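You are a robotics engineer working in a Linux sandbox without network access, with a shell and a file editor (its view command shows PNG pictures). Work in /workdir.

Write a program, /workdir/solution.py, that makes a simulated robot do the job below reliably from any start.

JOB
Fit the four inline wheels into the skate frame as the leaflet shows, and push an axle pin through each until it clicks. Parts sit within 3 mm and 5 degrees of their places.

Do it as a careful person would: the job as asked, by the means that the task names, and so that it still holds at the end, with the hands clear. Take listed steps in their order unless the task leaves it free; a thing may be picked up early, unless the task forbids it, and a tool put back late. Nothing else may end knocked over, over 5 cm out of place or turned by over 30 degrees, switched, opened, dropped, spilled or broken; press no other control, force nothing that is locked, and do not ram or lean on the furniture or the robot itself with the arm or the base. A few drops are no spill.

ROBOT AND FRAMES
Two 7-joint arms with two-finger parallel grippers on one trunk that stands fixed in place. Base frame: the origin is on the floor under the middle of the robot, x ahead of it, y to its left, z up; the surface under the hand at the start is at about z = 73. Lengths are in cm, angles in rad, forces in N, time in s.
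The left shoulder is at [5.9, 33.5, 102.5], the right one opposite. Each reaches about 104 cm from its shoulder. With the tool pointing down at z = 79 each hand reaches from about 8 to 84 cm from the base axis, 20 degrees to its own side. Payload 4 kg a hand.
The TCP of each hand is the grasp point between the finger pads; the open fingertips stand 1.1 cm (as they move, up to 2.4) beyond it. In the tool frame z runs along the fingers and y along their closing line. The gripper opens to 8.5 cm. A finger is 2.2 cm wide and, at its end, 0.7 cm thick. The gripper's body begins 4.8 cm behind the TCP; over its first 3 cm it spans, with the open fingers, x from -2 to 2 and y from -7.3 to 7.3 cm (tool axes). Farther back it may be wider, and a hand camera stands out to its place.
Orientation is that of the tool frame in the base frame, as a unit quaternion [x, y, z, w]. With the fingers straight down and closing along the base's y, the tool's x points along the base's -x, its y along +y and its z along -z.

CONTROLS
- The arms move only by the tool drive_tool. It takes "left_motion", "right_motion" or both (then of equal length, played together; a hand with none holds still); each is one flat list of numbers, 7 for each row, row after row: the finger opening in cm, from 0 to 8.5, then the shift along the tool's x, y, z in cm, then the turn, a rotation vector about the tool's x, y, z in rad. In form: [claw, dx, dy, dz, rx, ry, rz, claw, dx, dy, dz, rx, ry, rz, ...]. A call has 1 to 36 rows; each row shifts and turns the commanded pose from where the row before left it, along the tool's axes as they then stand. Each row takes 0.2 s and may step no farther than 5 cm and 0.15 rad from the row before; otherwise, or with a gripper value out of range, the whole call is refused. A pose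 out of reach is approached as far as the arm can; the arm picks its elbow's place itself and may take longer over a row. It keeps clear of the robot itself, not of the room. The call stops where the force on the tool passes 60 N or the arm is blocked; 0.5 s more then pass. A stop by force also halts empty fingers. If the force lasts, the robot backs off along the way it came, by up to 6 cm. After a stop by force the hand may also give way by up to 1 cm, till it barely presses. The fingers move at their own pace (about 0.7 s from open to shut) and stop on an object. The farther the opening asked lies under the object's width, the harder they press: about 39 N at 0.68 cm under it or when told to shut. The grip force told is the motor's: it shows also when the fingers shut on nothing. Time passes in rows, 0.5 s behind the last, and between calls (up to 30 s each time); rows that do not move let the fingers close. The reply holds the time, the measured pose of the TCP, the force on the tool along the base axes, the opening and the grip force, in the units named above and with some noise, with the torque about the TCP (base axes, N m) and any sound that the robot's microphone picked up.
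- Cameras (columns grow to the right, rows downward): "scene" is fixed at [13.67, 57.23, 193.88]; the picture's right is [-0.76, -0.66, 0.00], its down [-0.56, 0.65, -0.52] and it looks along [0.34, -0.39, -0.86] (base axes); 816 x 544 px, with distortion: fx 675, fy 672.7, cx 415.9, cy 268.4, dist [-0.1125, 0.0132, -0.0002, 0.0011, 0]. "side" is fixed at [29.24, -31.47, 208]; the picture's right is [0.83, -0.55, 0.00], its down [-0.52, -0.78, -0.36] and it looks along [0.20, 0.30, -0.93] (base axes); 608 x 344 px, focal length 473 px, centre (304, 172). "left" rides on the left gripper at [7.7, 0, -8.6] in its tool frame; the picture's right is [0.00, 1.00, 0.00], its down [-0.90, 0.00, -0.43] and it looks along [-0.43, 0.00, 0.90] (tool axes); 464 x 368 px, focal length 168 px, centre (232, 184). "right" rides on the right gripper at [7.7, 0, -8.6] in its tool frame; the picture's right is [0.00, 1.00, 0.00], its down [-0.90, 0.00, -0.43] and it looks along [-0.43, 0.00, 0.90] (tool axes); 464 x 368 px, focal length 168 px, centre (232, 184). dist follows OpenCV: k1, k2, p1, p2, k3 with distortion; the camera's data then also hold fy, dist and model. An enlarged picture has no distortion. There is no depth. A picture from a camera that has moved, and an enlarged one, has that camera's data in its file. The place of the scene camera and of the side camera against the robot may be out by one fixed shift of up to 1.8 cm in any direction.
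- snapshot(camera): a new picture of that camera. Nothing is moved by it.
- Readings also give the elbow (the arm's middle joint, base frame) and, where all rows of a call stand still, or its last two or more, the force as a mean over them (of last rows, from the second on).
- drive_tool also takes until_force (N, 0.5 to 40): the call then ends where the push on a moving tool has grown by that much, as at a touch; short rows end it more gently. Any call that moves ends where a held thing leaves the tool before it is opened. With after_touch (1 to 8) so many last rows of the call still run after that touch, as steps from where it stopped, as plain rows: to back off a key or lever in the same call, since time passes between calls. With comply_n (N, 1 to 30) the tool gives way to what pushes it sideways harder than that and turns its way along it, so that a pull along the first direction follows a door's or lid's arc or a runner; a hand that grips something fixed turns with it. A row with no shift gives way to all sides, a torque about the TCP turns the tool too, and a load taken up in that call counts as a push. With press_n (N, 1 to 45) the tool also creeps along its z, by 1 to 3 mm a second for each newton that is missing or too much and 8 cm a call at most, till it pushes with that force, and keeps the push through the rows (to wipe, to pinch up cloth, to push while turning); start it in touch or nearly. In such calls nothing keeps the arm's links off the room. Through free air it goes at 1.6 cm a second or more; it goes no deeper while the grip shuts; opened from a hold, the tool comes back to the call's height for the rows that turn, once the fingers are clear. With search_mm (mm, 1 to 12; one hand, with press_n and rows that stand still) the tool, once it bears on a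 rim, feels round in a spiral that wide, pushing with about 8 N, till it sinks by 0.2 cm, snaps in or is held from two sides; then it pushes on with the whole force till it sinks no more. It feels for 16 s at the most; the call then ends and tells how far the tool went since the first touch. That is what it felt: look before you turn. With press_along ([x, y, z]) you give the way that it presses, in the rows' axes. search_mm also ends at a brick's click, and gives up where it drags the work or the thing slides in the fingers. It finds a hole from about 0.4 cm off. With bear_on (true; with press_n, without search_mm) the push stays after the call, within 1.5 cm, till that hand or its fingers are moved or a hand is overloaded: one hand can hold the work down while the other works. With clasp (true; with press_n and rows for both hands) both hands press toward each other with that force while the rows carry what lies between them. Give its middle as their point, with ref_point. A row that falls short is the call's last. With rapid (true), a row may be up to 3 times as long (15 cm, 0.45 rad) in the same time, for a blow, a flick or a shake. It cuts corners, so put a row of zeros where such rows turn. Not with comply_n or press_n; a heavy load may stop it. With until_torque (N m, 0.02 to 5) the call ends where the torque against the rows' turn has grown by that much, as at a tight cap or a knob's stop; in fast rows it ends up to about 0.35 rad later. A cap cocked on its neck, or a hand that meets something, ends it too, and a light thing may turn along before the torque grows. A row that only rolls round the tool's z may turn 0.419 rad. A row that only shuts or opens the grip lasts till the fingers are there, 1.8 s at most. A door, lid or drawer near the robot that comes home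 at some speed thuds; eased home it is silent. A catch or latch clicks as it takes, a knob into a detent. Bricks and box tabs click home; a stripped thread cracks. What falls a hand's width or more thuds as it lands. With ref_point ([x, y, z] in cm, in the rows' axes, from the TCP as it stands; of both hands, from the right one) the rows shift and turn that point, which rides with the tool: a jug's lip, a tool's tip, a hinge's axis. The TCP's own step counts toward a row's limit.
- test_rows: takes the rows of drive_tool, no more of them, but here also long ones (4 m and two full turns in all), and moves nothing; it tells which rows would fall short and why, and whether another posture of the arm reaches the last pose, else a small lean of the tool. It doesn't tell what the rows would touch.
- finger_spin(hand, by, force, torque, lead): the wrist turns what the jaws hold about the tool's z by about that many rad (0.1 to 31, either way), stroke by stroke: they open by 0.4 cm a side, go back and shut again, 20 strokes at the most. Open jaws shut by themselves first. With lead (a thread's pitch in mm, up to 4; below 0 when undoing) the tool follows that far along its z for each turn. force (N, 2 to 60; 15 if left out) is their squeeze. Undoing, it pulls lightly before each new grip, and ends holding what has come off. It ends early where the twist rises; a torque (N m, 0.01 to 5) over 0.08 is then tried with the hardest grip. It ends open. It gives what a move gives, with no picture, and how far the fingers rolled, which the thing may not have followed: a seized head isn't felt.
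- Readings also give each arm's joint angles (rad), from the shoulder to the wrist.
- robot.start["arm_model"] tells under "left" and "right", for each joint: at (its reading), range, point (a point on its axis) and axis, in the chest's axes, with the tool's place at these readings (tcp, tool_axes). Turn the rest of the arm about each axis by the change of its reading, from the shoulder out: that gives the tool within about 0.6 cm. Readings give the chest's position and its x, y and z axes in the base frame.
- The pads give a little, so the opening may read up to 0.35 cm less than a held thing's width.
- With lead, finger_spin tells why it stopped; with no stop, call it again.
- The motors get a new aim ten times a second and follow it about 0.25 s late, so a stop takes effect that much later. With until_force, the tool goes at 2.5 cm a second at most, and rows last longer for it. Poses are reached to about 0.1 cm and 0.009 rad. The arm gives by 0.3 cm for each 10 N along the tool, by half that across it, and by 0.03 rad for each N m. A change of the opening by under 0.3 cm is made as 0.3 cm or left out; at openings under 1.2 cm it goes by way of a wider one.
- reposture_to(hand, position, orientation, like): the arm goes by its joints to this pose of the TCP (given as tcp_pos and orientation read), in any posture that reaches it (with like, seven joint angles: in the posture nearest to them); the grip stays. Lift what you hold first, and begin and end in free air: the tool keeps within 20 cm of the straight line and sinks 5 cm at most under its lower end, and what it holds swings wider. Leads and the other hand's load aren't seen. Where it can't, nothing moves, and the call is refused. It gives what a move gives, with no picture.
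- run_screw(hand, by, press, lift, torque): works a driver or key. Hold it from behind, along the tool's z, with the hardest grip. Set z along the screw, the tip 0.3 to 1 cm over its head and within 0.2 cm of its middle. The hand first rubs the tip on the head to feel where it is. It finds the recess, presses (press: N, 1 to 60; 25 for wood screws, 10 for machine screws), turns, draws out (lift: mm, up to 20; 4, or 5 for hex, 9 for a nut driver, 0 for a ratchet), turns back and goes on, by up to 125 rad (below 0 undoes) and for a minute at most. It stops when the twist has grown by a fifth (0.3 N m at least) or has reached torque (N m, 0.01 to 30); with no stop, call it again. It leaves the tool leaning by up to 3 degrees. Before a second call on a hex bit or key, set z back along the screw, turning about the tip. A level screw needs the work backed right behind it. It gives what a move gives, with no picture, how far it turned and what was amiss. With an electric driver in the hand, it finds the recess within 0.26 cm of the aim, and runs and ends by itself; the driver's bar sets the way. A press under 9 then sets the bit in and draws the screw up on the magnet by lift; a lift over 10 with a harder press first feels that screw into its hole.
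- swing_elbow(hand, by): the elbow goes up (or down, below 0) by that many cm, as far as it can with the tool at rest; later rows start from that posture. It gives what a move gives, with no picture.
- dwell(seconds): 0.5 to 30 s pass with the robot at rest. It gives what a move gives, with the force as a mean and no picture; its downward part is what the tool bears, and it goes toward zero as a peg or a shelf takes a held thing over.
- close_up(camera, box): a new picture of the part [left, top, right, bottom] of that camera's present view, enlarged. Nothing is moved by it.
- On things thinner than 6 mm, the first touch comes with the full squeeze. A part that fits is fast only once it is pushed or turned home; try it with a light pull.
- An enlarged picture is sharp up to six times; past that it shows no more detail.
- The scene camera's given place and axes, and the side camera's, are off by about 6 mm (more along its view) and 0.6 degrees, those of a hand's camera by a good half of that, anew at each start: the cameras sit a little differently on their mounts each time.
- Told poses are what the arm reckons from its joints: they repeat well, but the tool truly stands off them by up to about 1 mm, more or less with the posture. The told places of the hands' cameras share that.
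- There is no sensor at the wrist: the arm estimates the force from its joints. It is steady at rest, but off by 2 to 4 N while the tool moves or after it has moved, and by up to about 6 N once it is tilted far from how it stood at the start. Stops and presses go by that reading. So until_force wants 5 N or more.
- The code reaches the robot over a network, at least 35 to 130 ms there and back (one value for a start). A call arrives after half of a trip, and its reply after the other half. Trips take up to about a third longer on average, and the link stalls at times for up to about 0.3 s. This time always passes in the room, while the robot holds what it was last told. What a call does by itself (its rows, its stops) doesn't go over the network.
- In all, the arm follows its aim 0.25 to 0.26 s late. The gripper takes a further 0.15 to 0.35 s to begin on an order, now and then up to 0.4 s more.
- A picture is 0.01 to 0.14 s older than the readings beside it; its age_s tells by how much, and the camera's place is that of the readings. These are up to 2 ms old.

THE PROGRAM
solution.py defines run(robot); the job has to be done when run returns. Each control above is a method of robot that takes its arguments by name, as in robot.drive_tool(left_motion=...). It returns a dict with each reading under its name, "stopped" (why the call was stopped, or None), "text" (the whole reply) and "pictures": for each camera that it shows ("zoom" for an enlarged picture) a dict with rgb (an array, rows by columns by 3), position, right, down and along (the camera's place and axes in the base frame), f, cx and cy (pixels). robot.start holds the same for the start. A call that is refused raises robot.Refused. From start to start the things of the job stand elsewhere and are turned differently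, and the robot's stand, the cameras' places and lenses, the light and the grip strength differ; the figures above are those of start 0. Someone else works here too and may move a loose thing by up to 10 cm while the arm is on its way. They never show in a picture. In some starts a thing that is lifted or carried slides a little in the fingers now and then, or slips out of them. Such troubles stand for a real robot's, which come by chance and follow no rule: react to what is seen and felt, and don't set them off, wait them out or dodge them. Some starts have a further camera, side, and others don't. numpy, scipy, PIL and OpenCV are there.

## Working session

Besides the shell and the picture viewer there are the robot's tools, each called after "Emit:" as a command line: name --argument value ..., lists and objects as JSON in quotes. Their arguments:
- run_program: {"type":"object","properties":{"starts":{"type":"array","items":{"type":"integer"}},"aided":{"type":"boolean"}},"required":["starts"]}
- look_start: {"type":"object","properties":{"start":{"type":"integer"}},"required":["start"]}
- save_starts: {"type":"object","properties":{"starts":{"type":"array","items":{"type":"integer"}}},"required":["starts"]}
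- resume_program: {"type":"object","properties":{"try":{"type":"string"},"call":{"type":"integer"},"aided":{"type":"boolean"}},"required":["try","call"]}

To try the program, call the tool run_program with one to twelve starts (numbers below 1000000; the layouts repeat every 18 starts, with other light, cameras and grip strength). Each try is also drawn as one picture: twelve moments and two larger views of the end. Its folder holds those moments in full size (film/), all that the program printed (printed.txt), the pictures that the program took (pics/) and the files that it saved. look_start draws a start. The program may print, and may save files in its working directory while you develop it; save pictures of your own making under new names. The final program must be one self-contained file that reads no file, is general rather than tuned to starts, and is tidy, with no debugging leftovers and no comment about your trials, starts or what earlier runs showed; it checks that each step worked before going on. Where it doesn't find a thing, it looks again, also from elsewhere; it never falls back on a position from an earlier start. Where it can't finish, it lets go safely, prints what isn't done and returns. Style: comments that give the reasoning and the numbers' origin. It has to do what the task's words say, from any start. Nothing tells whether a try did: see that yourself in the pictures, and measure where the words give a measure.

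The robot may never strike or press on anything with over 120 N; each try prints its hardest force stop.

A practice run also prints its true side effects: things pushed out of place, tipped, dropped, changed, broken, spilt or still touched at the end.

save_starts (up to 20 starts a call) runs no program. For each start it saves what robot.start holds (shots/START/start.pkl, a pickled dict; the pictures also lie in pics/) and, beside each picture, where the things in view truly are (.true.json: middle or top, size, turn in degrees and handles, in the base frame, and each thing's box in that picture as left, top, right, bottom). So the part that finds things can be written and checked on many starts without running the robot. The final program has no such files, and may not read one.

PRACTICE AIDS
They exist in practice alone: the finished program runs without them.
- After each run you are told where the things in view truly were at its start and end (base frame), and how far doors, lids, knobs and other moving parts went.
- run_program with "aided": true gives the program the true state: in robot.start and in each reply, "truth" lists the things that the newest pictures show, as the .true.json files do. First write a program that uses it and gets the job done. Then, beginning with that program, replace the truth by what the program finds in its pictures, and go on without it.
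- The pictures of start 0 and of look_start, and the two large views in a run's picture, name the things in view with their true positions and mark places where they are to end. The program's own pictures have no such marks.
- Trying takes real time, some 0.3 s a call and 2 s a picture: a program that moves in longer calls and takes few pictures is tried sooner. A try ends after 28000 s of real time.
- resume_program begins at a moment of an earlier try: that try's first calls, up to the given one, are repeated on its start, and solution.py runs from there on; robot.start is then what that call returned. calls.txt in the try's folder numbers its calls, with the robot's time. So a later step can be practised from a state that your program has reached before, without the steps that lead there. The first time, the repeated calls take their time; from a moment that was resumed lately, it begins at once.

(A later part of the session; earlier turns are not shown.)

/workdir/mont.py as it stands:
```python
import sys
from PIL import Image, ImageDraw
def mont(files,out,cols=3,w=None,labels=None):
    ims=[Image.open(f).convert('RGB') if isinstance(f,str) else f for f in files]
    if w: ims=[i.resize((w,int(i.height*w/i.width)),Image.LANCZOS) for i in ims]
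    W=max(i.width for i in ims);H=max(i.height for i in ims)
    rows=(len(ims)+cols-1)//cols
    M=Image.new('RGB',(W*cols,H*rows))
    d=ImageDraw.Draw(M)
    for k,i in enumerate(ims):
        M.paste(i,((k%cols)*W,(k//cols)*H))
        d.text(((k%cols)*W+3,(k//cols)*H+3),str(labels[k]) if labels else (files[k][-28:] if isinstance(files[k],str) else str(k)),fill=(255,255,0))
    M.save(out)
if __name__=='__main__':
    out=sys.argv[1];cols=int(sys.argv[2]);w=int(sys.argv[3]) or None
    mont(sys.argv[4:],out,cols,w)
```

Emit:
run_program --starts '[100,101,102,103,104,105,106,107,108,109,110,111]' --aided true

```text
start 100: the program ran to its end; ended at 424 s after 292 calls; force stops 0; side effects: none; picture: runs/032_start100/film.png
truly, at the start (base frame, cm): skate frame middle [65.7, -10.3, 77.4], turned 91.0 degrees; orange inline wheel middle [71.7, 22.4, 77.4], turned -114.0 degrees; teal inline wheel middle [62.9, 26.3, 77.4], turned -114.0 degrees; teal inline wheel middle [67.4, 12.9, 77.4], turned -114.0 degrees; orange inline wheel middle [58.7, 16.8, 77.4], turned -114.0 degrees; axle pin middle [60.6, -32.8, 75.3], turned -88.0 degrees; axle pin middle [60.8, -37.6, 75.3], turned -88.0 degrees; axle pin middle [60.9, -42.4, 75.3], turned -88.0 degrees; axle pin middle [61.1, -47.2, 75.3], turned -88.0 degrees; axle pin board middle [59.7, -40.0, 74.2], turned -88.0 degrees; skate wheel board middle [65.2, 19.6, 74.1], turned -114.0 degrees
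truly, at the end (base frame, cm): skate frame middle [61.2, -7.2, 77.4], turned 91.0 degrees; orange inline wheel middle [61.4, -18.5, 80.6], turned -89.0 degrees; teal inline wheel middle [61.1, -3.5, 80.6], turned -89.0 degrees; teal inline wheel middle [61.3, -11.0, 80.6], turned -89.0 degrees; orange inline wheel middle [61.0, 4.0, 80.6], turned -89.0 degrees; axle pin middle [61.9, -18.5, 80.7], turned 91.0 degrees; axle pin middle [61.8, -11.0, 80.7], turned 91.0 degrees; axle pin middle [61.7, -3.5, 80.6], turned 91.0 degrees; axle pin middle [61.5, 4.0, 80.6], turned 91.0 degrees; axle pin board middle [59.7, -40.0, 74.2], turned -88.0 degrees
All four wheels are in the frame and all four pins have clicked home.
calls 292 pictures 78

start 101: the program ran to its end; ended at 494 s after 317 calls; force stops 0; side effects: none; picture: runs/032_start101/film.png
truly, at the start (base frame, cm): skate frame middle [71.5, 2.0, 77.4], turned -14.0 degrees; orange inline wheel middle [70.5, 27.1, 77.4], turned -115.0 degrees; teal inline wheel middle [61.8, 31.2, 77.4], turned -115.0 degrees; teal inline wheel middle [66.1, 17.7, 77.4], turned -115.0 degrees; orange inline wheel middle [57.4, 21.8, 77.4], turned -115.0 degrees; axle pin middle [60.2, -25.6, 75.3], turned -102.0 degrees; axle pin middle [59.1, -30.3, 75.3], turned -102.0 degrees; axle pin middle [58.1, -35.0, 75.3], turned -102.0 degrees; axle pin middle [57.1, -39.6, 75.3], turned -102.0 degrees; skate wheel board middle [63.9, 24.4, 74.1], turned -115.0 degrees; axle pin board middle [57.5, -32.4, 74.2], turned -102.0 degrees
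truly, at the end (base frame, cm): skate frame middle [65.4, 2.1, 77.4], turned -14.0 degrees; orange inline wheel middle [54.5, 4.9, 80.6], turned 166.0 degrees; teal inline wheel middle [69.0, 1.1, 80.6], turned 166.0 degrees; teal inline wheel middle [61.7, 3.0, 80.6], turned 166.0 degrees; orange inline wheel middle [76.3, -0.7, 80.6], turned 165.0 degrees; axle pin middle [54.3, 4.4, 80.7], turned -14.0 degrees; axle pin middle [68.9, 0.6, 80.6], turned -14.0 degrees; axle pin middle [61.6, 2.5, 80.7], turned -14.0 degrees; axle pin middle [76.1, -1.2, 80.6], turned -15.0 degrees; axle pin board middle [57.5, -32.4, 74.2], turned -102.0 degrees
Trouble: the part has slipped out of the left hand.
All four wheels are in the frame and all four pins have clicked home.
calls 317 pictures 84

start 102: the program ran to its end; ended at 438 s after 292 calls; force stops 0; side effects: none; picture: runs/032_start102/film.png
truly, at the start (base frame, cm): skate frame middle [72.0, -5.5, 77.4], turned 75.0 degrees; orange inline wheel middle [70.7, 26.7, 77.4], turned -88.0 degrees; teal inline wheel middle [61.1, 26.4, 77.4], turned -88.0 degrees; teal inline wheel middle [71.0, 16.3, 77.4], turned -88.0 degrees; orange inline wheel middle [61.4, 16.0, 77.4], turned -88.0 degrees; axle pin middle [65.9, -30.6, 75.3], turned -105.0 degrees; axle pin middle [64.7, -35.3, 75.3], turned -105.0 degrees; axle pin middle [63.5, -39.9, 75.3], turned -105.0 degrees; axle pin middle [62.3, -44.6, 75.3], turned -105.0 degrees; axle pin board middle [63.0, -37.3, 74.2], turned -105.0 degrees; skate wheel board middle [66.0, 21.3, 74.1], turned -88.0 degrees
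truly, at the end (base frame, cm): skate frame middle [62.9, -5.3, 77.4], turned 75.0 degrees; orange inline wheel middle [60.0, -16.1, 80.6], turned -105.0 degrees; teal inline wheel middle [63.9, -1.6, 80.6], turned -105.0 degrees; teal inline wheel middle [61.9, -8.9, 80.6], turned -105.0 degrees; orange inline wheel middle [65.8, 5.6, 80.6], turned -105.0 degrees; axle pin middle [60.4, -16.2, 80.7], turned 75.0 degrees; axle pin middle [62.4, -9.0, 80.7], turned 75.0 degrees; axle pin middle [64.4, -1.8, 80.6], turned 75.0 degrees; axle pin middle [66.3, 5.5, 80.6], turned 75.0 degrees; axle pin board middle [63.0, -37.3, 74.2], turned -105.0 degrees
All four wheels are in the frame and all four pins have clicked home.
calls 292 pictures 78

start 103: the program ran to its end; ended at 432 s after 294 calls; force stops 0; side effects: none; picture: runs/032_start103/film.png
truly, at the start (base frame, cm): skate frame middle [54.5, -7.3, 77.4], turned -52.0 degrees; orange inline wheel middle [58.1, 25.0, 77.4], turned -89.0 degrees; teal inline wheel middle [48.5, 24.7, 77.4], turned -89.0 degrees; teal inline wheel middle [58.3, 14.6, 77.4], turned -89.0 degrees; orange inline wheel middle [48.7, 14.3, 77.4], turned -89.0 degrees; axle pin middle [61.6, -27.1, 75.3], turned -88.0 degrees; axle pin middle [61.7, -31.9, 75.3], turned -88.0 degrees; axle pin middle [61.9, -36.7, 75.3], turned -88.0 degrees; axle pin middle [62.0, -41.5, 75.3], turned -88.0 degrees; skate wheel board middle [53.4, 19.6, 74.1], turned -89.0 degrees; axle pin board middle [60.7, -34.3, 74.2], turned -88.0 degrees; skate leaflet middle [89.1, 4.5, 86.3], turned -100.0 degrees
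truly, at the end (base frame, cm): skate frame middle [54.5, -7.3, 77.4], turned -52.0 degrees; orange inline wheel middle [47.7, 1.6, 80.6], turned -52.0 degrees; teal inline wheel middle [56.8, -10.2, 80.6], turned -52.0 degrees; teal inline wheel middle [52.2, -4.3, 80.6], turned -52.0 degrees; orange inline wheel middle [61.4, -16.2, 80.6], turned -52.0 degrees; axle pin middle [47.3, 1.3, 80.7], turned -52.0 degrees; axle pin middle [51.9, -4.6, 80.7], turned -52.0 degrees; axle pin middle [56.4, -10.5, 80.6], turned -52.0 degrees; axle pin middle [61.0, -16.5, 80.6], turned -52.0 degrees; axle pin board middle [60.7, -34.3, 74.2], turned -88.0 degrees
Trouble: the part has slipped out of the left hand.
All four wheels are in the frame and all four pins have clicked home.
calls 294 pictures 82

start 104: the program ran to its end; ended at 360 s after 265 calls; force stops 0; side effects: none; picture: runs/032_start104/film.png
truly, at the start (base frame, cm): skate frame middle [50.0, 9.7, 77.4], turned -109.0 degrees; orange inline wheel middle [56.8, 43.7, 77.4], turned -85.0 degrees; teal inline wheel middle [47.2, 42.9, 77.4], turned -85.0 degrees; teal inline wheel middle [57.7, 33.4, 77.4], turned -85.0 degrees; orange inline wheel middle [48.1, 32.5, 77.4], turned -85.0 degrees; axle pin middle [55.6, -18.4, 75.3], turned -89.0 degrees; axle pin middle [55.7, -23.2, 75.3], turned -89.0 degrees; axle pin middle [55.8, -28.0, 75.3], turned -89.0 degrees; axle pin middle [55.9, -32.7, 75.3], turned -89.0 degrees; skate wheel board middle [52.5, 38.1, 74.1], turned -85.0 degrees; axle pin board middle [54.6, -25.6, 74.2], turned -89.0 degrees
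truly, at the end (base frame, cm): skate frame middle [50.0, 9.7, 77.4], turned -109.0 degrees; orange inline wheel middle [53.7, 20.3, 80.6], turned -109.0 degrees; teal inline wheel middle [48.8, 6.1, 80.6], turned -109.0 degrees; teal inline wheel middle [51.2, 13.2, 80.6], turned -109.0 degrees; orange inline wheel middle [46.4, -1.0, 80.6], turned -109.0 degrees; axle pin middle [48.3, 6.3, 80.6], turned -109.0 degrees; axle pin middle [53.2, 20.5, 80.7], turned -109.0 degrees; axle pin middle [50.8, 13.4, 80.6], turned -109.0 degrees; axle pin middle [45.9, -0.8, 80.6], turned -109.0 degrees; skate wheel board middle [52.4, 38.1, 74.1], turned -85.0 degrees; axle pin board middle [54.6, -25.6, 74.2], turned -89.0 degrees
All four wheels are in the frame and all four pins have clicked home.
calls 265 pictures 76

start 105: the program ran to its end; ended at 440 s after 289 calls; force stops 0; side effects: none; picture: runs/032_start105/film.png
truly, at the start (base frame, cm): skate frame middle [63.0, 16.0, 77.4], turned -176.0 degrees; orange inline wheel middle [62.3, 41.5, 77.4], turned -98.0 degrees; teal inline wheel middle [52.8, 42.8, 77.4], turned -98.0 degrees; teal inline wheel middle [60.9, 31.2, 77.4], turned -98.0 degrees; orange inline wheel middle [51.4, 32.5, 77.4], turned -98.0 degrees; axle pin middle [65.4, -15.5, 75.3], turned -84.0 degrees; axle pin middle [65.9, -20.3, 75.3], turned -84.0 degrees; axle pin middle [66.4, -25.1, 75.3], turned -84.0 degrees; axle pin middle [66.9, -29.9, 75.3], turned -84.0 degrees; skate wheel board middle [56.8, 37.0, 74.1], turned -98.0 degrees; axle pin board middle [65.0, -22.8, 74.2], turned -84.0 degrees
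truly, at the end (base frame, cm): skate frame middle [58.5, 9.9, 77.4], turned -151.0 degrees; orange inline wheel middle [68.3, 15.4, 80.6], turned -151.0 degrees; teal inline wheel middle [55.3, 8.0, 80.6], turned -151.0 degrees; teal inline wheel middle [61.8, 11.7, 80.6], turned -151.0 degrees; orange inline wheel middle [48.7, 4.4, 80.6], turned -151.0 degrees; axle pin middle [61.6, 12.2, 80.6], turned -151.0 degrees; axle pin middle [68.1, 15.8, 80.7], turned -150.0 degrees; axle pin middle [55.0, 8.5, 80.6], turned -151.0 degrees; axle pin middle [48.5, 4.8, 80.6], turned -151.0 degrees; skate wheel board middle [56.9, 37.0, 74.1], turned -98.0 degrees
All four wheels are in the frame and all four pins have clicked home.
calls 289 pictures 78

start 106: the program ran to its end; ended at 440 s after 288 calls; force stops 0; side effects: none; picture: runs/032_start106/film.png
truly, at the start (base frame, cm): skate frame middle [62.4, 16.4, 77.4], turned -127.0 degrees; orange inline wheel middle [58.1, 49.5, 77.4], turned -87.0 degrees; teal inline wheel middle [48.5, 49.0, 77.4], turned -87.0 degrees; teal inline wheel middle [58.7, 39.1, 77.4], turned -87.0 degrees; orange inline wheel middle [49.1, 38.6, 77.4], turned -87.0 degrees; axle pin middle [59.0, -11.9, 75.3], turned -102.0 degrees; axle pin middle [58.0, -16.6, 75.3], turned -102.0 degrees; axle pin middle [57.0, -21.3, 75.3], turned -102.0 degrees; axle pin middle [56.0, -26.0, 75.3], turned -102.0 degrees; skate wheel board middle [53.6, 44.0, 74.1], turned -87.0 degrees; axle pin board middle [56.4, -18.7, 74.2], turned -102.0 degrees
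truly, at the end (base frame, cm): skate frame middle [56.4, 15.0, 77.4], turned -127.0 degrees; orange inline wheel middle [63.1, 24.0, 80.6], turned -127.0 degrees; teal inline wheel middle [54.1, 12.0, 80.6], turned -127.0 degrees; teal inline wheel middle [58.6, 18.0, 80.6], turned -127.0 degrees; orange inline wheel middle [49.6, 6.0, 80.6], turned -127.0 degrees; axle pin middle [49.2, 6.3, 80.6], turned -127.0 degrees; axle pin middle [53.7, 12.3, 80.6], turned -127.0 degrees; axle pin middle [58.2, 18.3, 80.7], turned -127.0 degrees; axle pin middle [62.7, 24.3, 80.7], turned -127.0 degrees; skate wheel board middle [53.6, 44.0, 74.1], turned -87.0 degrees
All four wheels are in the frame and all four pins have clicked home.
calls 288 pictures 78

start 107: the program ran to its end; ended at 401 s after 283 calls; force stops 0; side effects: none; picture: runs/032_start107/film.png
truly, at the start (base frame, cm): skate frame middle [63.6, 3.8, 77.4], turned 78.0 degrees; orange inline wheel middle [64.1, 38.7, 77.4], turned -90.0 degrees; teal inline wheel middle [54.5, 38.7, 77.4], turned -90.0 degrees; teal inline wheel middle [64.2, 28.3, 77.4], turned -90.0 degrees; orange inline wheel middle [54.6, 28.3, 77.4], turned -90.0 degrees; axle pin middle [68.5, -17.9, 75.3], turned -111.0 degrees; axle pin middle [66.8, -22.4, 75.3], turned -111.0 degrees; axle pin middle [65.0, -26.9, 75.3], turned -111.0 degrees; axle pin middle [63.3, -31.3, 75.3], turned -111.0 degrees; skate wheel board middle [59.4, 33.5, 74.1], turned -90.0 degrees; axle pin board middle [64.8, -24.2, 74.2], turned -111.0 degrees
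truly, at the end (base frame, cm): skate frame middle [60.2, 2.4, 77.4], turned 69.0 degrees; orange inline wheel middle [56.2, -8.1, 80.6], turned -111.0 degrees; teal inline wheel middle [61.5, 5.9, 80.6], turned -111.0 degrees; teal inline wheel middle [58.8, -1.1, 80.6], turned -111.0 degrees; orange inline wheel middle [64.2, 12.9, 80.6], turned -111.0 degrees; axle pin middle [64.6, 12.7, 80.6], turned 69.0 degrees; axle pin middle [62.0, 5.7, 80.6], turned 69.0 degrees; axle pin middle [56.6, -8.3, 80.7], turned 69.0 degrees; axle pin middle [59.3, -1.3, 80.7], turned 69.0 degrees; skate wheel board middle [59.2, 33.5, 74.1], turned -90.0 degrees
All four wheels are in the frame and all four pins have clicked home.
calls 283 pictures 78

start 108: the program ran to its end; ended at 447 s after 303 calls; force stops 0; side effects: none; picture: runs/032_start108/film.png
truly, at the start (base frame, cm): skate frame middle [71.1, 9.9, 77.4], turned 165.0 degrees; orange inline wheel middle [70.0, 39.1, 77.4], turned -91.0 degrees; teal inline wheel middle [60.5, 39.3, 77.4], turned -91.0 degrees; teal inline wheel middle [69.9, 28.7, 77.4], turned -91.0 degrees; orange inline wheel middle [60.3, 28.9, 77.4], turned -91.0 degrees; axle pin middle [63.6, -21.6, 75.3], turned -112.0 degrees; axle pin middle [61.8, -26.1, 75.3], turned -112.0 degrees; axle pin middle [60.0, -30.5, 75.3], turned -112.0 degrees; axle pin middle [58.1, -34.9, 75.3], turned -112.0 degrees; skate wheel board middle [65.2, 34.0, 74.1], turned -91.0 degrees; axle pin board middle [59.8, -27.9, 74.2], turned -112.0 degrees
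truly, at the end (base frame, cm): skate frame middle [62.2, -0.5, 77.4], turned 173.0 degrees; orange inline wheel middle [73.4, -1.9, 80.6], turned 173.0 degrees; teal inline wheel middle [58.5, -0.1, 80.6], turned 173.0 degrees; teal inline wheel middle [65.9, -1.0, 80.6], turned 173.0 degrees; orange inline wheel middle [51.0, 0.8, 80.6], turned 173.0 degrees; axle pin middle [51.1, 1.3, 80.6], turned 173.0 degrees; axle pin middle [66.0, -0.5, 80.6], turned 173.0 degrees; axle pin middle [73.4, -1.3, 80.7], turned 173.0 degrees; axle pin middle [58.5, 0.4, 80.6], turned 173.0 degrees; axle pin board middle [59.8, -27.9, 74.2], turned -112.0 degrees; skate wheel board middle [65.1, 34.0, 74.1], turned -91.0 degrees
Trouble: the orange wheel is not where it was seen.
All four wheels are in the frame and all four pins have clicked home.
calls 303 pictures 85

start 109: the program ran to its end; ended at 398 s after 281 calls; force stops 0; side effects: none; picture: runs/032_start109/film.png
truly, at the start (base frame, cm): skate frame middle [53.9, 4.2, 77.4], turned -41.0 degrees; orange inline wheel middle [56.2, 39.7, 77.4], turned -74.0 degrees; teal inline wheel middle [47.0, 37.0, 77.4], turned -74.0 degrees; teal inline wheel middle [59.1, 29.7, 77.4], turned -74.0 degrees; orange inline wheel middle [49.9, 27.0, 77.4], turned -74.0 degrees; axle pin middle [48.5, -22.1, 75.3], turned -57.0 degrees; axle pin middle [51.1, -26.1, 75.3], turned -57.0 degrees; axle pin middle [53.7, -30.2, 75.3], turned -57.0 degrees; axle pin middle [56.3, -34.2, 75.3], turned -57.0 degrees; skate wheel board middle [53.0, 33.3, 74.1], turned -74.0 degrees; axle pin board middle [51.4, -28.8, 74.2], turned -57.0 degrees
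truly, at the end (base frame, cm): skate frame middle [54.0, 4.2, 77.4], turned -41.0 degrees; orange inline wheel middle [45.4, 11.6, 80.6], turned -41.0 degrees; teal inline wheel middle [56.8, 1.8, 80.6], turned -41.0 degrees; teal inline wheel middle [51.1, 6.7, 80.6], turned -41.0 degrees; orange inline wheel middle [62.5, -3.1, 80.6], turned -41.0 degrees; axle pin middle [45.1, 11.2, 80.7], turned -41.0 degrees; axle pin middle [50.8, 6.3, 80.7], turned -41.0 degrees; axle pin middle [56.5, 1.4, 80.6], turned -41.0 degrees; axle pin middle [62.2, -3.5, 80.6], turned -41.0 degrees; skate wheel board middle [53.0, 33.3, 74.1], turned -74.0 degrees; axle pin board middle [51.4, -28.8, 74.2], turned -57.0 degrees
Trouble: the pin stuck at the mouth of its hole.
All four wheels are in the frame and all four pins have clicked home.
calls 281 pictures 78

start 110: the program ran to its end; ended at 402 s after 273 calls; force stops 0; side effects: none; picture: runs/032_start110/film.png
truly, at the start (base frame, cm): skate frame middle [59.0, 3.7, 77.4], turned 78.0 degrees; orange inline wheel middle [71.6, 38.3, 77.4], turned -86.0 degrees; teal inline wheel middle [62.0, 37.6, 77.4], turned -86.0 degrees; teal inline wheel middle [72.3, 27.9, 77.4], turned -86.0 degrees; orange inline wheel middle [62.8, 27.2, 77.4], turned -86.0 degrees; axle pin middle [64.0, -18.2, 75.3], turned -86.0 degrees; axle pin middle [64.3, -23.0, 75.3], turned -86.0 degrees; axle pin middle [64.6, -27.8, 75.3], turned -86.0 degrees; axle pin middle [64.9, -32.6, 75.3], turned -86.0 degrees; axle pin board middle [63.3, -25.5, 74.2], turned -86.0 degrees
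truly, at the end (base frame, cm): skate frame middle [58.9, 3.7, 77.4], turned 78.0 degrees; orange inline wheel middle [56.7, -7.3, 80.6], turned -102.0 degrees; teal inline wheel middle [59.7, 7.4, 80.6], turned -102.0 degrees; teal inline wheel middle [58.2, 0.1, 80.6], turned -102.0 degrees; orange inline wheel middle [61.2, 14.8, 80.6], turned -102.0 degrees; axle pin middle [60.2, 7.3, 80.6], turned 78.0 degrees; axle pin middle [57.2, -7.4, 80.7], turned 78.0 degrees; axle pin middle [58.7, 0.0, 80.7], turned 78.0 degrees; axle pin middle [61.7, 14.7, 80.6], turned 78.0 degrees
All four wheels are in the frame and all four pins have clicked home.
calls 273 pictures 76

start 111: the program ran to its end; ended at 682 s after 689 calls; force stops 0; side effects: none; picture: runs/032_start111/film.png
truly, at the start (base frame, cm): skate frame middle [57.3, 4.4, 77.4], turned 136.0 degrees; orange inline wheel middle [65.1, 37.1, 77.4], turned -104.0 degrees; teal inline wheel middle [55.7, 39.4, 77.4], turned -104.0 degrees; teal inline wheel middle [62.6, 27.0, 77.4], turned -104.0 degrees; orange inline wheel middle [53.3, 29.3, 77.4], turned -104.0 degrees; axle pin middle [63.7, -19.4, 75.3], turned -86.0 degrees; axle pin middle [64.1, -24.2, 75.3], turned -86.0 degrees; axle pin middle [64.5, -29.0, 75.3], turned -86.0 degrees; axle pin middle [64.9, -33.8, 75.3], turned -86.0 degrees; skate wheel board middle [59.2, 33.2, 74.1], turned -104.0 degrees; axle pin board middle [63.1, -26.7, 74.2], turned -86.0 degrees
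truly, at the end (base frame, cm): skate frame middle [57.1, 2.6, 77.4], turned 136.0 degrees; orange inline wheel middle [65.1, -5.3, 80.6], turned 135.0 degrees; teal inline wheel middle [54.4, 5.2, 80.6], turned 135.0 degrees; teal inline wheel middle [59.8, 0.0, 80.6], turned 136.0 degrees; orange inline wheel middle [49.1, 10.5, 80.6], turned 136.0 degrees; axle pin middle [65.5, -4.9, 80.7], turned 136.0 degrees; axle pin middle [60.2, 0.3, 80.6], turned 136.0 degrees; axle pin middle [54.8, 5.6, 80.6], turned 135.0 degrees; axle pin middle [49.4, 10.8, 80.6], turned 135.0 degrees; skate wheel board middle [59.1, 33.2, 74.1], turned -104.0 degrees
Trouble: the part has slipped out of the left hand.
Trouble: the frame is not where it was seen.
Trouble: the left hand finds no way to its goal.
Trouble: the wheel stuck above its seat.
Trouble: the left hand finds no way to its goal.
All four wheels are in the frame and all four pins have clicked home.
calls 689 pictures 121
```

```bash
cd /workdir; python3 rp.py runs/032_start111 -q -m 2>&1 | cut -c1-190 | sed -n 1,110p
```

```text
== survey () #0 t0
  #4 t2.1 left [54.97, 23.99, 104.01] F[0.4, -0.6, 2.4] o8.51 g0.0 rows6   
  #12 t4.8 right [54.97, -23.96, 104.03] F[0.1, -1.0, 0.6] o8.51 g0.1 rows6   
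== find_label () #18 t4.8
  #20 t10.0 right [34.97, -50.02, 101.98] F[0.6, 0.0, 0.0] o8.51 g0.0 rows14   
  #21 test left hand would fall short: row 3, 4 (row 3: joint 1 at its end (1 is at the shoulder); short by 11.7 cm and 0.279 rad; another posture of the arm reaches the last pose)
  #22 test left hand would fall short: row 2, 3, 4 (row 2: joint 1 at its end (1 is at the shoulder); short by 1.0 cm and 0.017 rad; another posture of the arm reaches the last pose)
  #24 t17.9 left [69.08, 16.5, 88.03] F[0.9, 0.4, 2.2] o8.51 g0.1 rows35   
  #26 label_contrast 10.29 truth [np.True_]
== mount_wheel (-11.25,) #26 t17.9
  relocate [ 0.  -1.5  0. ] 0 strain 28->20 crowd 0.0->0.0
  #27 test left hand would fall short: row 4, 5, 6, 7, 8 (row 4: joint 1 at its end (1 is at the shoulder); short by 3.6 cm and 0.332 rad; another posture of the arm reaches the last pose)
  #28 test left hand would fall short: row 3, 4, 5, 6, 7, 8 (row 3: joint 1 at its end (1 is at the shoulder); short by 3.5 cm and 0.314 rad; another posture of the arm reaches the last pose
  #29 test left hand would fall short: row 7, 8 (row 7: joint 1 at its end (1 is at the shoulder); short by 0.5 cm and 0.0 rad; another posture of the arm reaches the last pose)
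  #30 test left hand would fall short: row 2, 3, 4, 5, 6, 7, 8 (row 2: joint 1 at its end (1 is at the shoulder); short by 2.0 cm and 0.192 rad; another posture of the arm reaches the last p
  #32 t25.1 left [57.22, 4.46, 88.08] F[1.7, 0.4, 1.7] o6.51 g0.0 rows16   
  #34 t26.5 left [57.18, 4.38, 88.08] F[1.5, -0.1, 2.0] o6.51 g0.0 rows3   
  #35 t31.3 left [57.15, 4.42, 80.96] F[0.7, -0.8, 2.9] o6.51 g0.0 rows21 9  
  #36 t33.1 left [57.2, 4.47, 80.99] F[1.2, 0.0, 2.6] o3.28 g38.5 rows2   
  #37 t34.8 left [57.13, 4.42, 82.19] F[1.4, -1.4, -14.2] o3.28 g38.3 rows5   
  #38 t37.1 left [57.24, 2.9, 82.32] F[-0.2, -0.6, -16.6] o3.28 g38.7 rows5   
  #39 t38.7 left [57.27, 2.97, 81.07] F[2.6, -1.3, -16.3] o3.28 g39.1 rows5   
  #40 t41.1 left [57.18, 3.01, 81.0] F[2.1, -0.4, 1.3] o6.56 g0.0 rows2   
  #41 t42.9 left [57.19, 2.99, 88.0] F[2.2, -1.4, 1.4] o6.56 g0.1 rows6   
  #44 t48.0 left [53.23, 29.11, 87.98] F[2.2, -1.1, 0.9] o6.56 g0.0 rows20   
  #45 t49.5 left [53.23, 29.1, 87.99] F[2.2, -1.0, 0.5] o5.13 g0.1 rows2   
  #47 t51.4 left [53.22, 29.12, 84.17] F[1.3, -2.0, 1.6] o5.17 g0.0 rows6   
  #48 t52.6 left [53.36, 29.3, 84.11] F[0.4, -1.5, 0.8] o5.13 g0.1 rows3   
  #49 t53.9 left [53.33, 29.17, 84.22] F[0.1, -0.3, 0.3] o5.17 g0.0 rows3   
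  #51 t55.2 left [53.33, 29.18, 84.21] F[0.1, -0.4, 0.2] o5.17 g0.1 rows3   
  #52 t56.5 left [53.3, 29.29, 84.06] F[0.8, 0.2, 0.7] o5.17 g0.0 rows3   
  #53 t59.9 left [53.3, 29.24, 79.63] F[0.6, 0.0, 2.1] o5.17 g0.0 rows14 8  
  #54 t61.5 left [53.31, 29.24, 79.66] F[0.4, 0.1, 2.0] o2.4 g39.4 rows2   
  #55 t63.7 left [53.19, 29.3, 91.32] F[0.8, -2.7, -0.8] o2.4 g38.5 rows8   
  #57 t68.2 left [49.21, 10.74, 91.27] F[0.5, -0.5, 1.2] o2.4 g39.2 rows19   
  #61 t70.6 left [49.3, 10.63, 91.28] F[0.5, 0.0, 1.7] o2.4 g39.1 rows3   
  #62 t72.4 left [49.35, 10.68, 88.08] F[1.0, -1.4, 2.7] o2.4 g38.8 rows6   
  #63 t73.6 left [49.29, 10.57, 88.16] F[1.1, -1.0, 1.7] o2.4 g38.2 rows3   
  #64 t76.6 left [49.33, 10.68, 84.5] F[0.7, -0.6, 2.8] o2.4 g38.9 rows12 14  
  #65 t78.0 left [49.32, 10.68, 84.47] F[0.5, -0.6, 3.5] o3.17 g0.0 rows2   
  #66 t79.4 left [49.28, 10.69, 88.03] F[1.1, -0.8, 0.4] o3.17 g0.0 rows4   
  #68 t80.9 left [49.27, 10.7, 89.92] F[1.7, -1.4, 0.2] o5.08 g0.0 rows3   
== mount_wheel (11.25,) #70 t80.9
  #72 t85.9 left [64.72, 36.84, 88.08] F[-0.3, -1.5, 1.3] o5.04 g0.1 rows18   
  #73 t86.9 left [64.72, 36.83, 88.1] F[-0.3, -1.8, 1.0] o5.04 g0.0 rows2   
  #75 t88.9 left [65.02, 37.12, 84.26] F[0.8, -2.0, 2.3] o5.04 g0.1 rows6   
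  #76 t90.1 left [65.0, 36.96, 84.17] F[1.6, -1.1, 1.8] o5.04 g0.1 rows3   
  #77 t91.3 left [64.9, 37.09, 84.2] F[1.1, -0.6, 1.0] o5.08 g0.1 rows3   
  #79 t92.7 left [64.95, 37.1, 84.17] F[0.9, -0.7, 0.3] o5.04 g0.0 rows3   
  #80 t96.1 left [64.98, 37.14, 79.68] F[-0.6, -0.7, 2.2] o5.04 g0.0 rows14 8  
  #81 t97.7 left [64.97, 37.15, 79.76] F[-0.4, -1.4, 1.1] o2.4 g39.1 rows2   
  #82 t99.8 left [64.97, 37.08, 91.45] F[0.9, -0.4, 2.0] o0.0 g27.5 rows8  stopped in row 8 (left hand): the held thing left the tool; the commanded pose is now the measured one thud
Trouble: the part has slipped out of the left hand.
== mount_wheel (11.25,) #83 t99.8
  #87 t110.7 left [55.25, 24.3, 103.58] F[1.0, -0.2, 2.8] o0.0 g27.5 rows36   
  #88 t111.9 left [55.01, 23.97, 103.96] F[2.2, -0.7, 0.8] o0.0 g27.5 rows3   
  #92 t115.8 left [66.68, 39.92, 89.97] F[0.4, -1.8, 1.7] o0.0 g27.6 rows14   
  #95 t120.4 left [64.12, 37.94, 90.0] F[1.0, -0.8, 1.4] o0.0 g27.4 rows18   
  #96 locate_wheel orange [64.66 37.1  77.36] [-13.6  11.5] sup 0.77 | err [-0.04 -0.1  -0.04] 0.4 tilt 99
  #98 t124.3 left [65.12, 37.07, 88.05] F[0.1, -1.4, 2.2] o0.0 g27.4 rows12   
  #99 t126.1 left [65.12, 37.05, 87.96] F[0.8, -1.7, 1.9] o6.84 g0.1 rows2   
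  #101 t128.2 left [65.07, 36.89, 83.91] F[1.3, -1.3, 2.4] o6.84 g0.1 rows7   
  #103 t129.8 left [65.2, 36.98, 84.1] F[1.8, -1.8, 1.8] o6.84 g0.1 rows4   
  #104 t133.3 left [65.15, 37.04, 79.58] F[0.8, -1.6, 3.5] o6.84 g0.1 rows14 8  
  #105 t135.1 left [65.13, 37.04, 79.67] F[0.5, -1.9, 2.3] o2.4 g39.0 rows2   
  #106 t137.3 left [65.22, 37.06, 91.36] F[0.8, -0.2, 0.5] o2.4 g38.2 rows8   
  #107 test left hand would fall short: row 4, 5, 6 (row 4: joint 1 at its end (1 is at the shoulder); short by 4.1 cm and 0.209 rad; another posture of the arm reaches the last pose)
  #108 test left hand would fall short: row 4, 5, 6 (row 4: joint 1 at its end (1 is at the shoulder); short by 6.3 cm and 0.314 rad; another posture of the arm reaches the last pose)
  #109 test left hand would fall short: row 4, 5, 6 (row 4: joint 1 at its end (1 is at the shoulder); short by 1.7 cm and 0.087 rad; another posture of the arm reaches the last pose)
  #110 test left hand would fall short: row 5, 6 (row 5: joint 1 at its end (1 is at the shoulder); short by 7.3 cm and 0.367 rad; another posture of the arm reaches the last pose)
  #111 test left hand would fall short: row 3, 4 (row 3: joint 1, 7 at its end (1 is at the shoulder); short by 12.4 cm and 0.297 rad; another posture of the arm reaches the last pose)
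  #112 test left hand would fall short: row 3, 4, 5, 6, 7, 8, 9, 10, 11, 12, 13, 14, 15, 16 (row 3: joint 1, 7 at its end (1 is at the shoulder); short by 12.4 cm and 0.297 rad; another post
  #113 test left hand would fall short: row 5, 6 (row 5: joint 1 at its end (1 is at the shoulder); short by 4.5 cm and 0.227 rad; another posture of the arm reaches the last pose)
  #114 test left hand would fall short: row 2, 3, 4 (row 2: joint 1 at its end (1 is at the shoulder); short by 0.8 cm and 0.017 rad; another posture of the arm reaches the last pose)
  #115 test left hand would fall short: row 2, 3, 4, 5, 6, 7, 8, 9, 10, 11, 12, 13, 14, 15, 16 (row 2: joint 1 at its end (1 is at the shoulder); short by 0.8 cm and 0.017 rad; another postu
  #116 test left hand would fall short: row 3, 4 (row 3: joint 1, 7 at its end (1 is at the shoulder); short by 10.4 cm and 0.262 rad; another posture of the arm reaches the last pose)
  #117 test left hand would fall short: row 3, 4, 5, 6, 7, 8, 9, 10, 11, 12, 13, 14, 15, 16 (row 3: joint 1, 7 at its end (1 is at the shoulder); short by 10.4 cm and 0.262 rad; another post
  #118 test left hand would fall short: row 6, 7 (row 6: joint 1 at its end (1 is at the shoulder); short by 1.3 cm and 0.052 rad; another posture of the arm reaches the last pose)
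  #119 test left hand would fall short: row 3, 4 (row 3: joint 1, 7 at its end (1 is at the shoulder); short by 9.2 cm and 0.244 rad; another posture of the arm reaches the last pose)
  #120 test left hand would fall short: row 3, 4, 5, 6, 7, 8, 9, 10, 11, 12, 13, 14, 15, 16 (row 3: joint 1, 7 at its end (1 is at the shoulder); short by 9.2 cm and 0.244 rad; another postu
  #121 test left hand would fall short: row 3, 4 (row 3: joint 1, 7 at its end (1 is at the shoulder); short by 8.3 cm and 0.209 rad; another posture of the arm reaches the last pose)
  #122 test left hand would fall short: row 3, 4, 5, 6, 7, 8, 9, 10, 11, 12, 13, 14, 15, 16 (row 3: joint 1, 7 at its end (1 is at the shoulder); short by 8.3 cm and 0.209 rad; another postu
  #124 t144.3 left [64.81, -4.17, 91.02] F[1.3, -0.1, 0.6] o2.4 g39.5 rows23   
  #128 t150.0 left [55.14, 24.03, 103.98] F[0.2, 0.0, 1.3] o2.4 g39.3 rows23   
  #130 test left hand would fall short: row 5, 6, 7 (row 5: joint 1 at its end (1 is at the shoulder); short by 5.6 cm and 0.384 rad; another posture of the arm reaches the last pose)
  #131 test left hand would fall short: row 4, 5, 6, 7 (row 4: joint 1 at its end (1 is at the shoulder); short by 1.8 cm and 0.122 rad; another posture of the arm reaches the last pose)
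  #132 test left hand would fall short: row 5, 6, 7 (row 5: joint 1 at its end (1 is at the shoulder); short by 3.8 cm and 0.262 rad; another posture of the arm reaches the last pose)
  #133 test left hand would fall short: row 9, 10, 11, 12, 13 (row 9: joint 1 at its end (1 is at the shoulder); short by 2.9 cm and 0.454 rad; another posture of the arm reaches the last po
  #134 test left hand would fall short: row 3, 4, 5, 6, 7, 8, 9, 10, 11, 12, 13, 14, 15, 16 (row 3: joint 1 at its end (1 is at the shoulder); short by 11.1 cm and 0.262 rad; another posture
  #135 test left hand would fall short: row 8, 9, 10, 11, 12, 13 (row 8: joint 1 at its end (1 is at the shoulder); short by 1.7 cm and 0.262 rad; another posture of the arm reaches the last
  #136 test left hand would fall short: row 2, 3, 4, 5, 6, 7, 8, 9, 10, 11, 12, 13, 14, 15, 16 (row 2: joint 1 at its end (1 is at the shoulder); short by 1.7 cm and 0.035 rad; another postu
  #137 test left hand would fall short: row 9, 10, 11, 12, 13 (row 9: joint 1 at its end (1 is at the shoulder); short by 1.0 cm and 0.157 rad; another posture of the arm reaches the last po
  #138 test left hand would fall short: row 3, 4, 5, 6, 7, 8, 9, 10, 11, 12, 13, 14, 15, 16 (row 3: joint 1 at its end (1 is at the shoulder); short by 9.2 cm and 0.209 rad; another posture 
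  #139 test left hand would fall short: row 10, 11, 12, 13 (row 10: joint 1 at its end (1 is at the shoulder); short by 1.3 cm and 0.192 rad; another posture of the arm reaches the last pose
  #140 test left hand would fall short: row 3, 4, 5, 6, 7, 8, 9, 10, 11, 12, 13, 14, 15, 16 (row 3: joint 1 at its end (1 is at the shoulder); short by 7.0 cm and 0.175 rad; another posture 
  #141 test left hand would fall short: row 11, 12, 13 (row 11: joint 1 at its end (1 is at the shoulder); short by 1.8 cm and 0.279 rad; another posture of the arm reaches the last pose)
  #142 test left hand would fall short: row 3, 4, 5, 6, 7, 8, 9, 10, 11, 12, 13, 14, 15, 16 (row 3: joint 1 at its end (1 is at the shoulder); short by 4.4 cm and 0.105 rad; another posture 
  #143 test left hand would fall short: row 12, 13 (row 12: joint 1, 7 at its end (1 is at the shoulder); short by 2.8 cm and 0.454 rad; another posture of the arm reaches the last pose)
  #144 test left hand would fall short: row 15, 16 (row 15: joint 1, 7 at its end (1 is at the shoulder); short by 0.2 cm and 0.14 rad; another posture of the arm reaches the last pose)
  #145 test left hand would fall short: row 12, 13 (row 12: joint 1, 7 at its end (1 is at the shoulder); short by 2.9 cm and 0.471 rad; another posture of the arm reaches the last pose)
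  #146 test left hand would fall short: row 3, 4, 5, 6, 7, 8, 9, 10, 11, 12, 13, 14, 15, 16 (row 3: joint 1 at its end (1 is at the shoulder); short by 1.6 cm and 0.035 rad; another posture 
  #147 test left hand would fall short: row 12, 13 (row 12: joint 1, 7 at its end (1 is at the shoulder); short by 2.8 cm and 0.454 rad; another posture of the arm reaches the last pose)
  #148 test left hand would fall short: row 15, 16 (row 15: joint 1, 7 at its end (1 is at the shoulder); short by 0.2 cm and 0.157 rad; another posture of the arm reaches the last pose)
  #149 test left hand would fall short: row 12, 13 (row 12: joint 1, 7 at its end (1 is at the shoulder); short by 2.8 cm and 0.471 rad; another posture of the arm reaches the last pose)
  #150 test left hand would fall short: row 15, 16 (row 15: joint 1, 7 at its end (1 is at the shoulder); short by 0.2 cm and 0.157 rad; another posture of the arm reaches the last pose)
  #151 test left hand would fall short: row 12, 13, 14 (row 12: joint 1, 7 at its end (1 is at the shoulder); short by 0.6 cm and 0.087 rad; another posture of the arm reaches the last pose)
  #152 test left hand would fall short: row 5, 6, 7 (row 5: joint 1 at its end (1 is at the shoulder); short by 1.6 cm and 0.122 rad; another posture of the arm reaches the last pose)
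  #153 test left hand would fall short: row 6, 7 (row 6: joint 1 at its end (1 is at the shoulder); short by 4.5 cm and 0.314 rad; another posture of the arm reaches the last pose)
  #154 test left hand would fall short: row 6, 7 (row 6: joint 1 at its end (1 is at the shoulder); short by 1.6 cm and 0.122 rad; another posture of the arm reaches the last pose)
  #156 t158.1 left [64.89, -4.3, 91.02] F[0.9, -0.2, -0.2] o2.4 g38.9 rows23   
```

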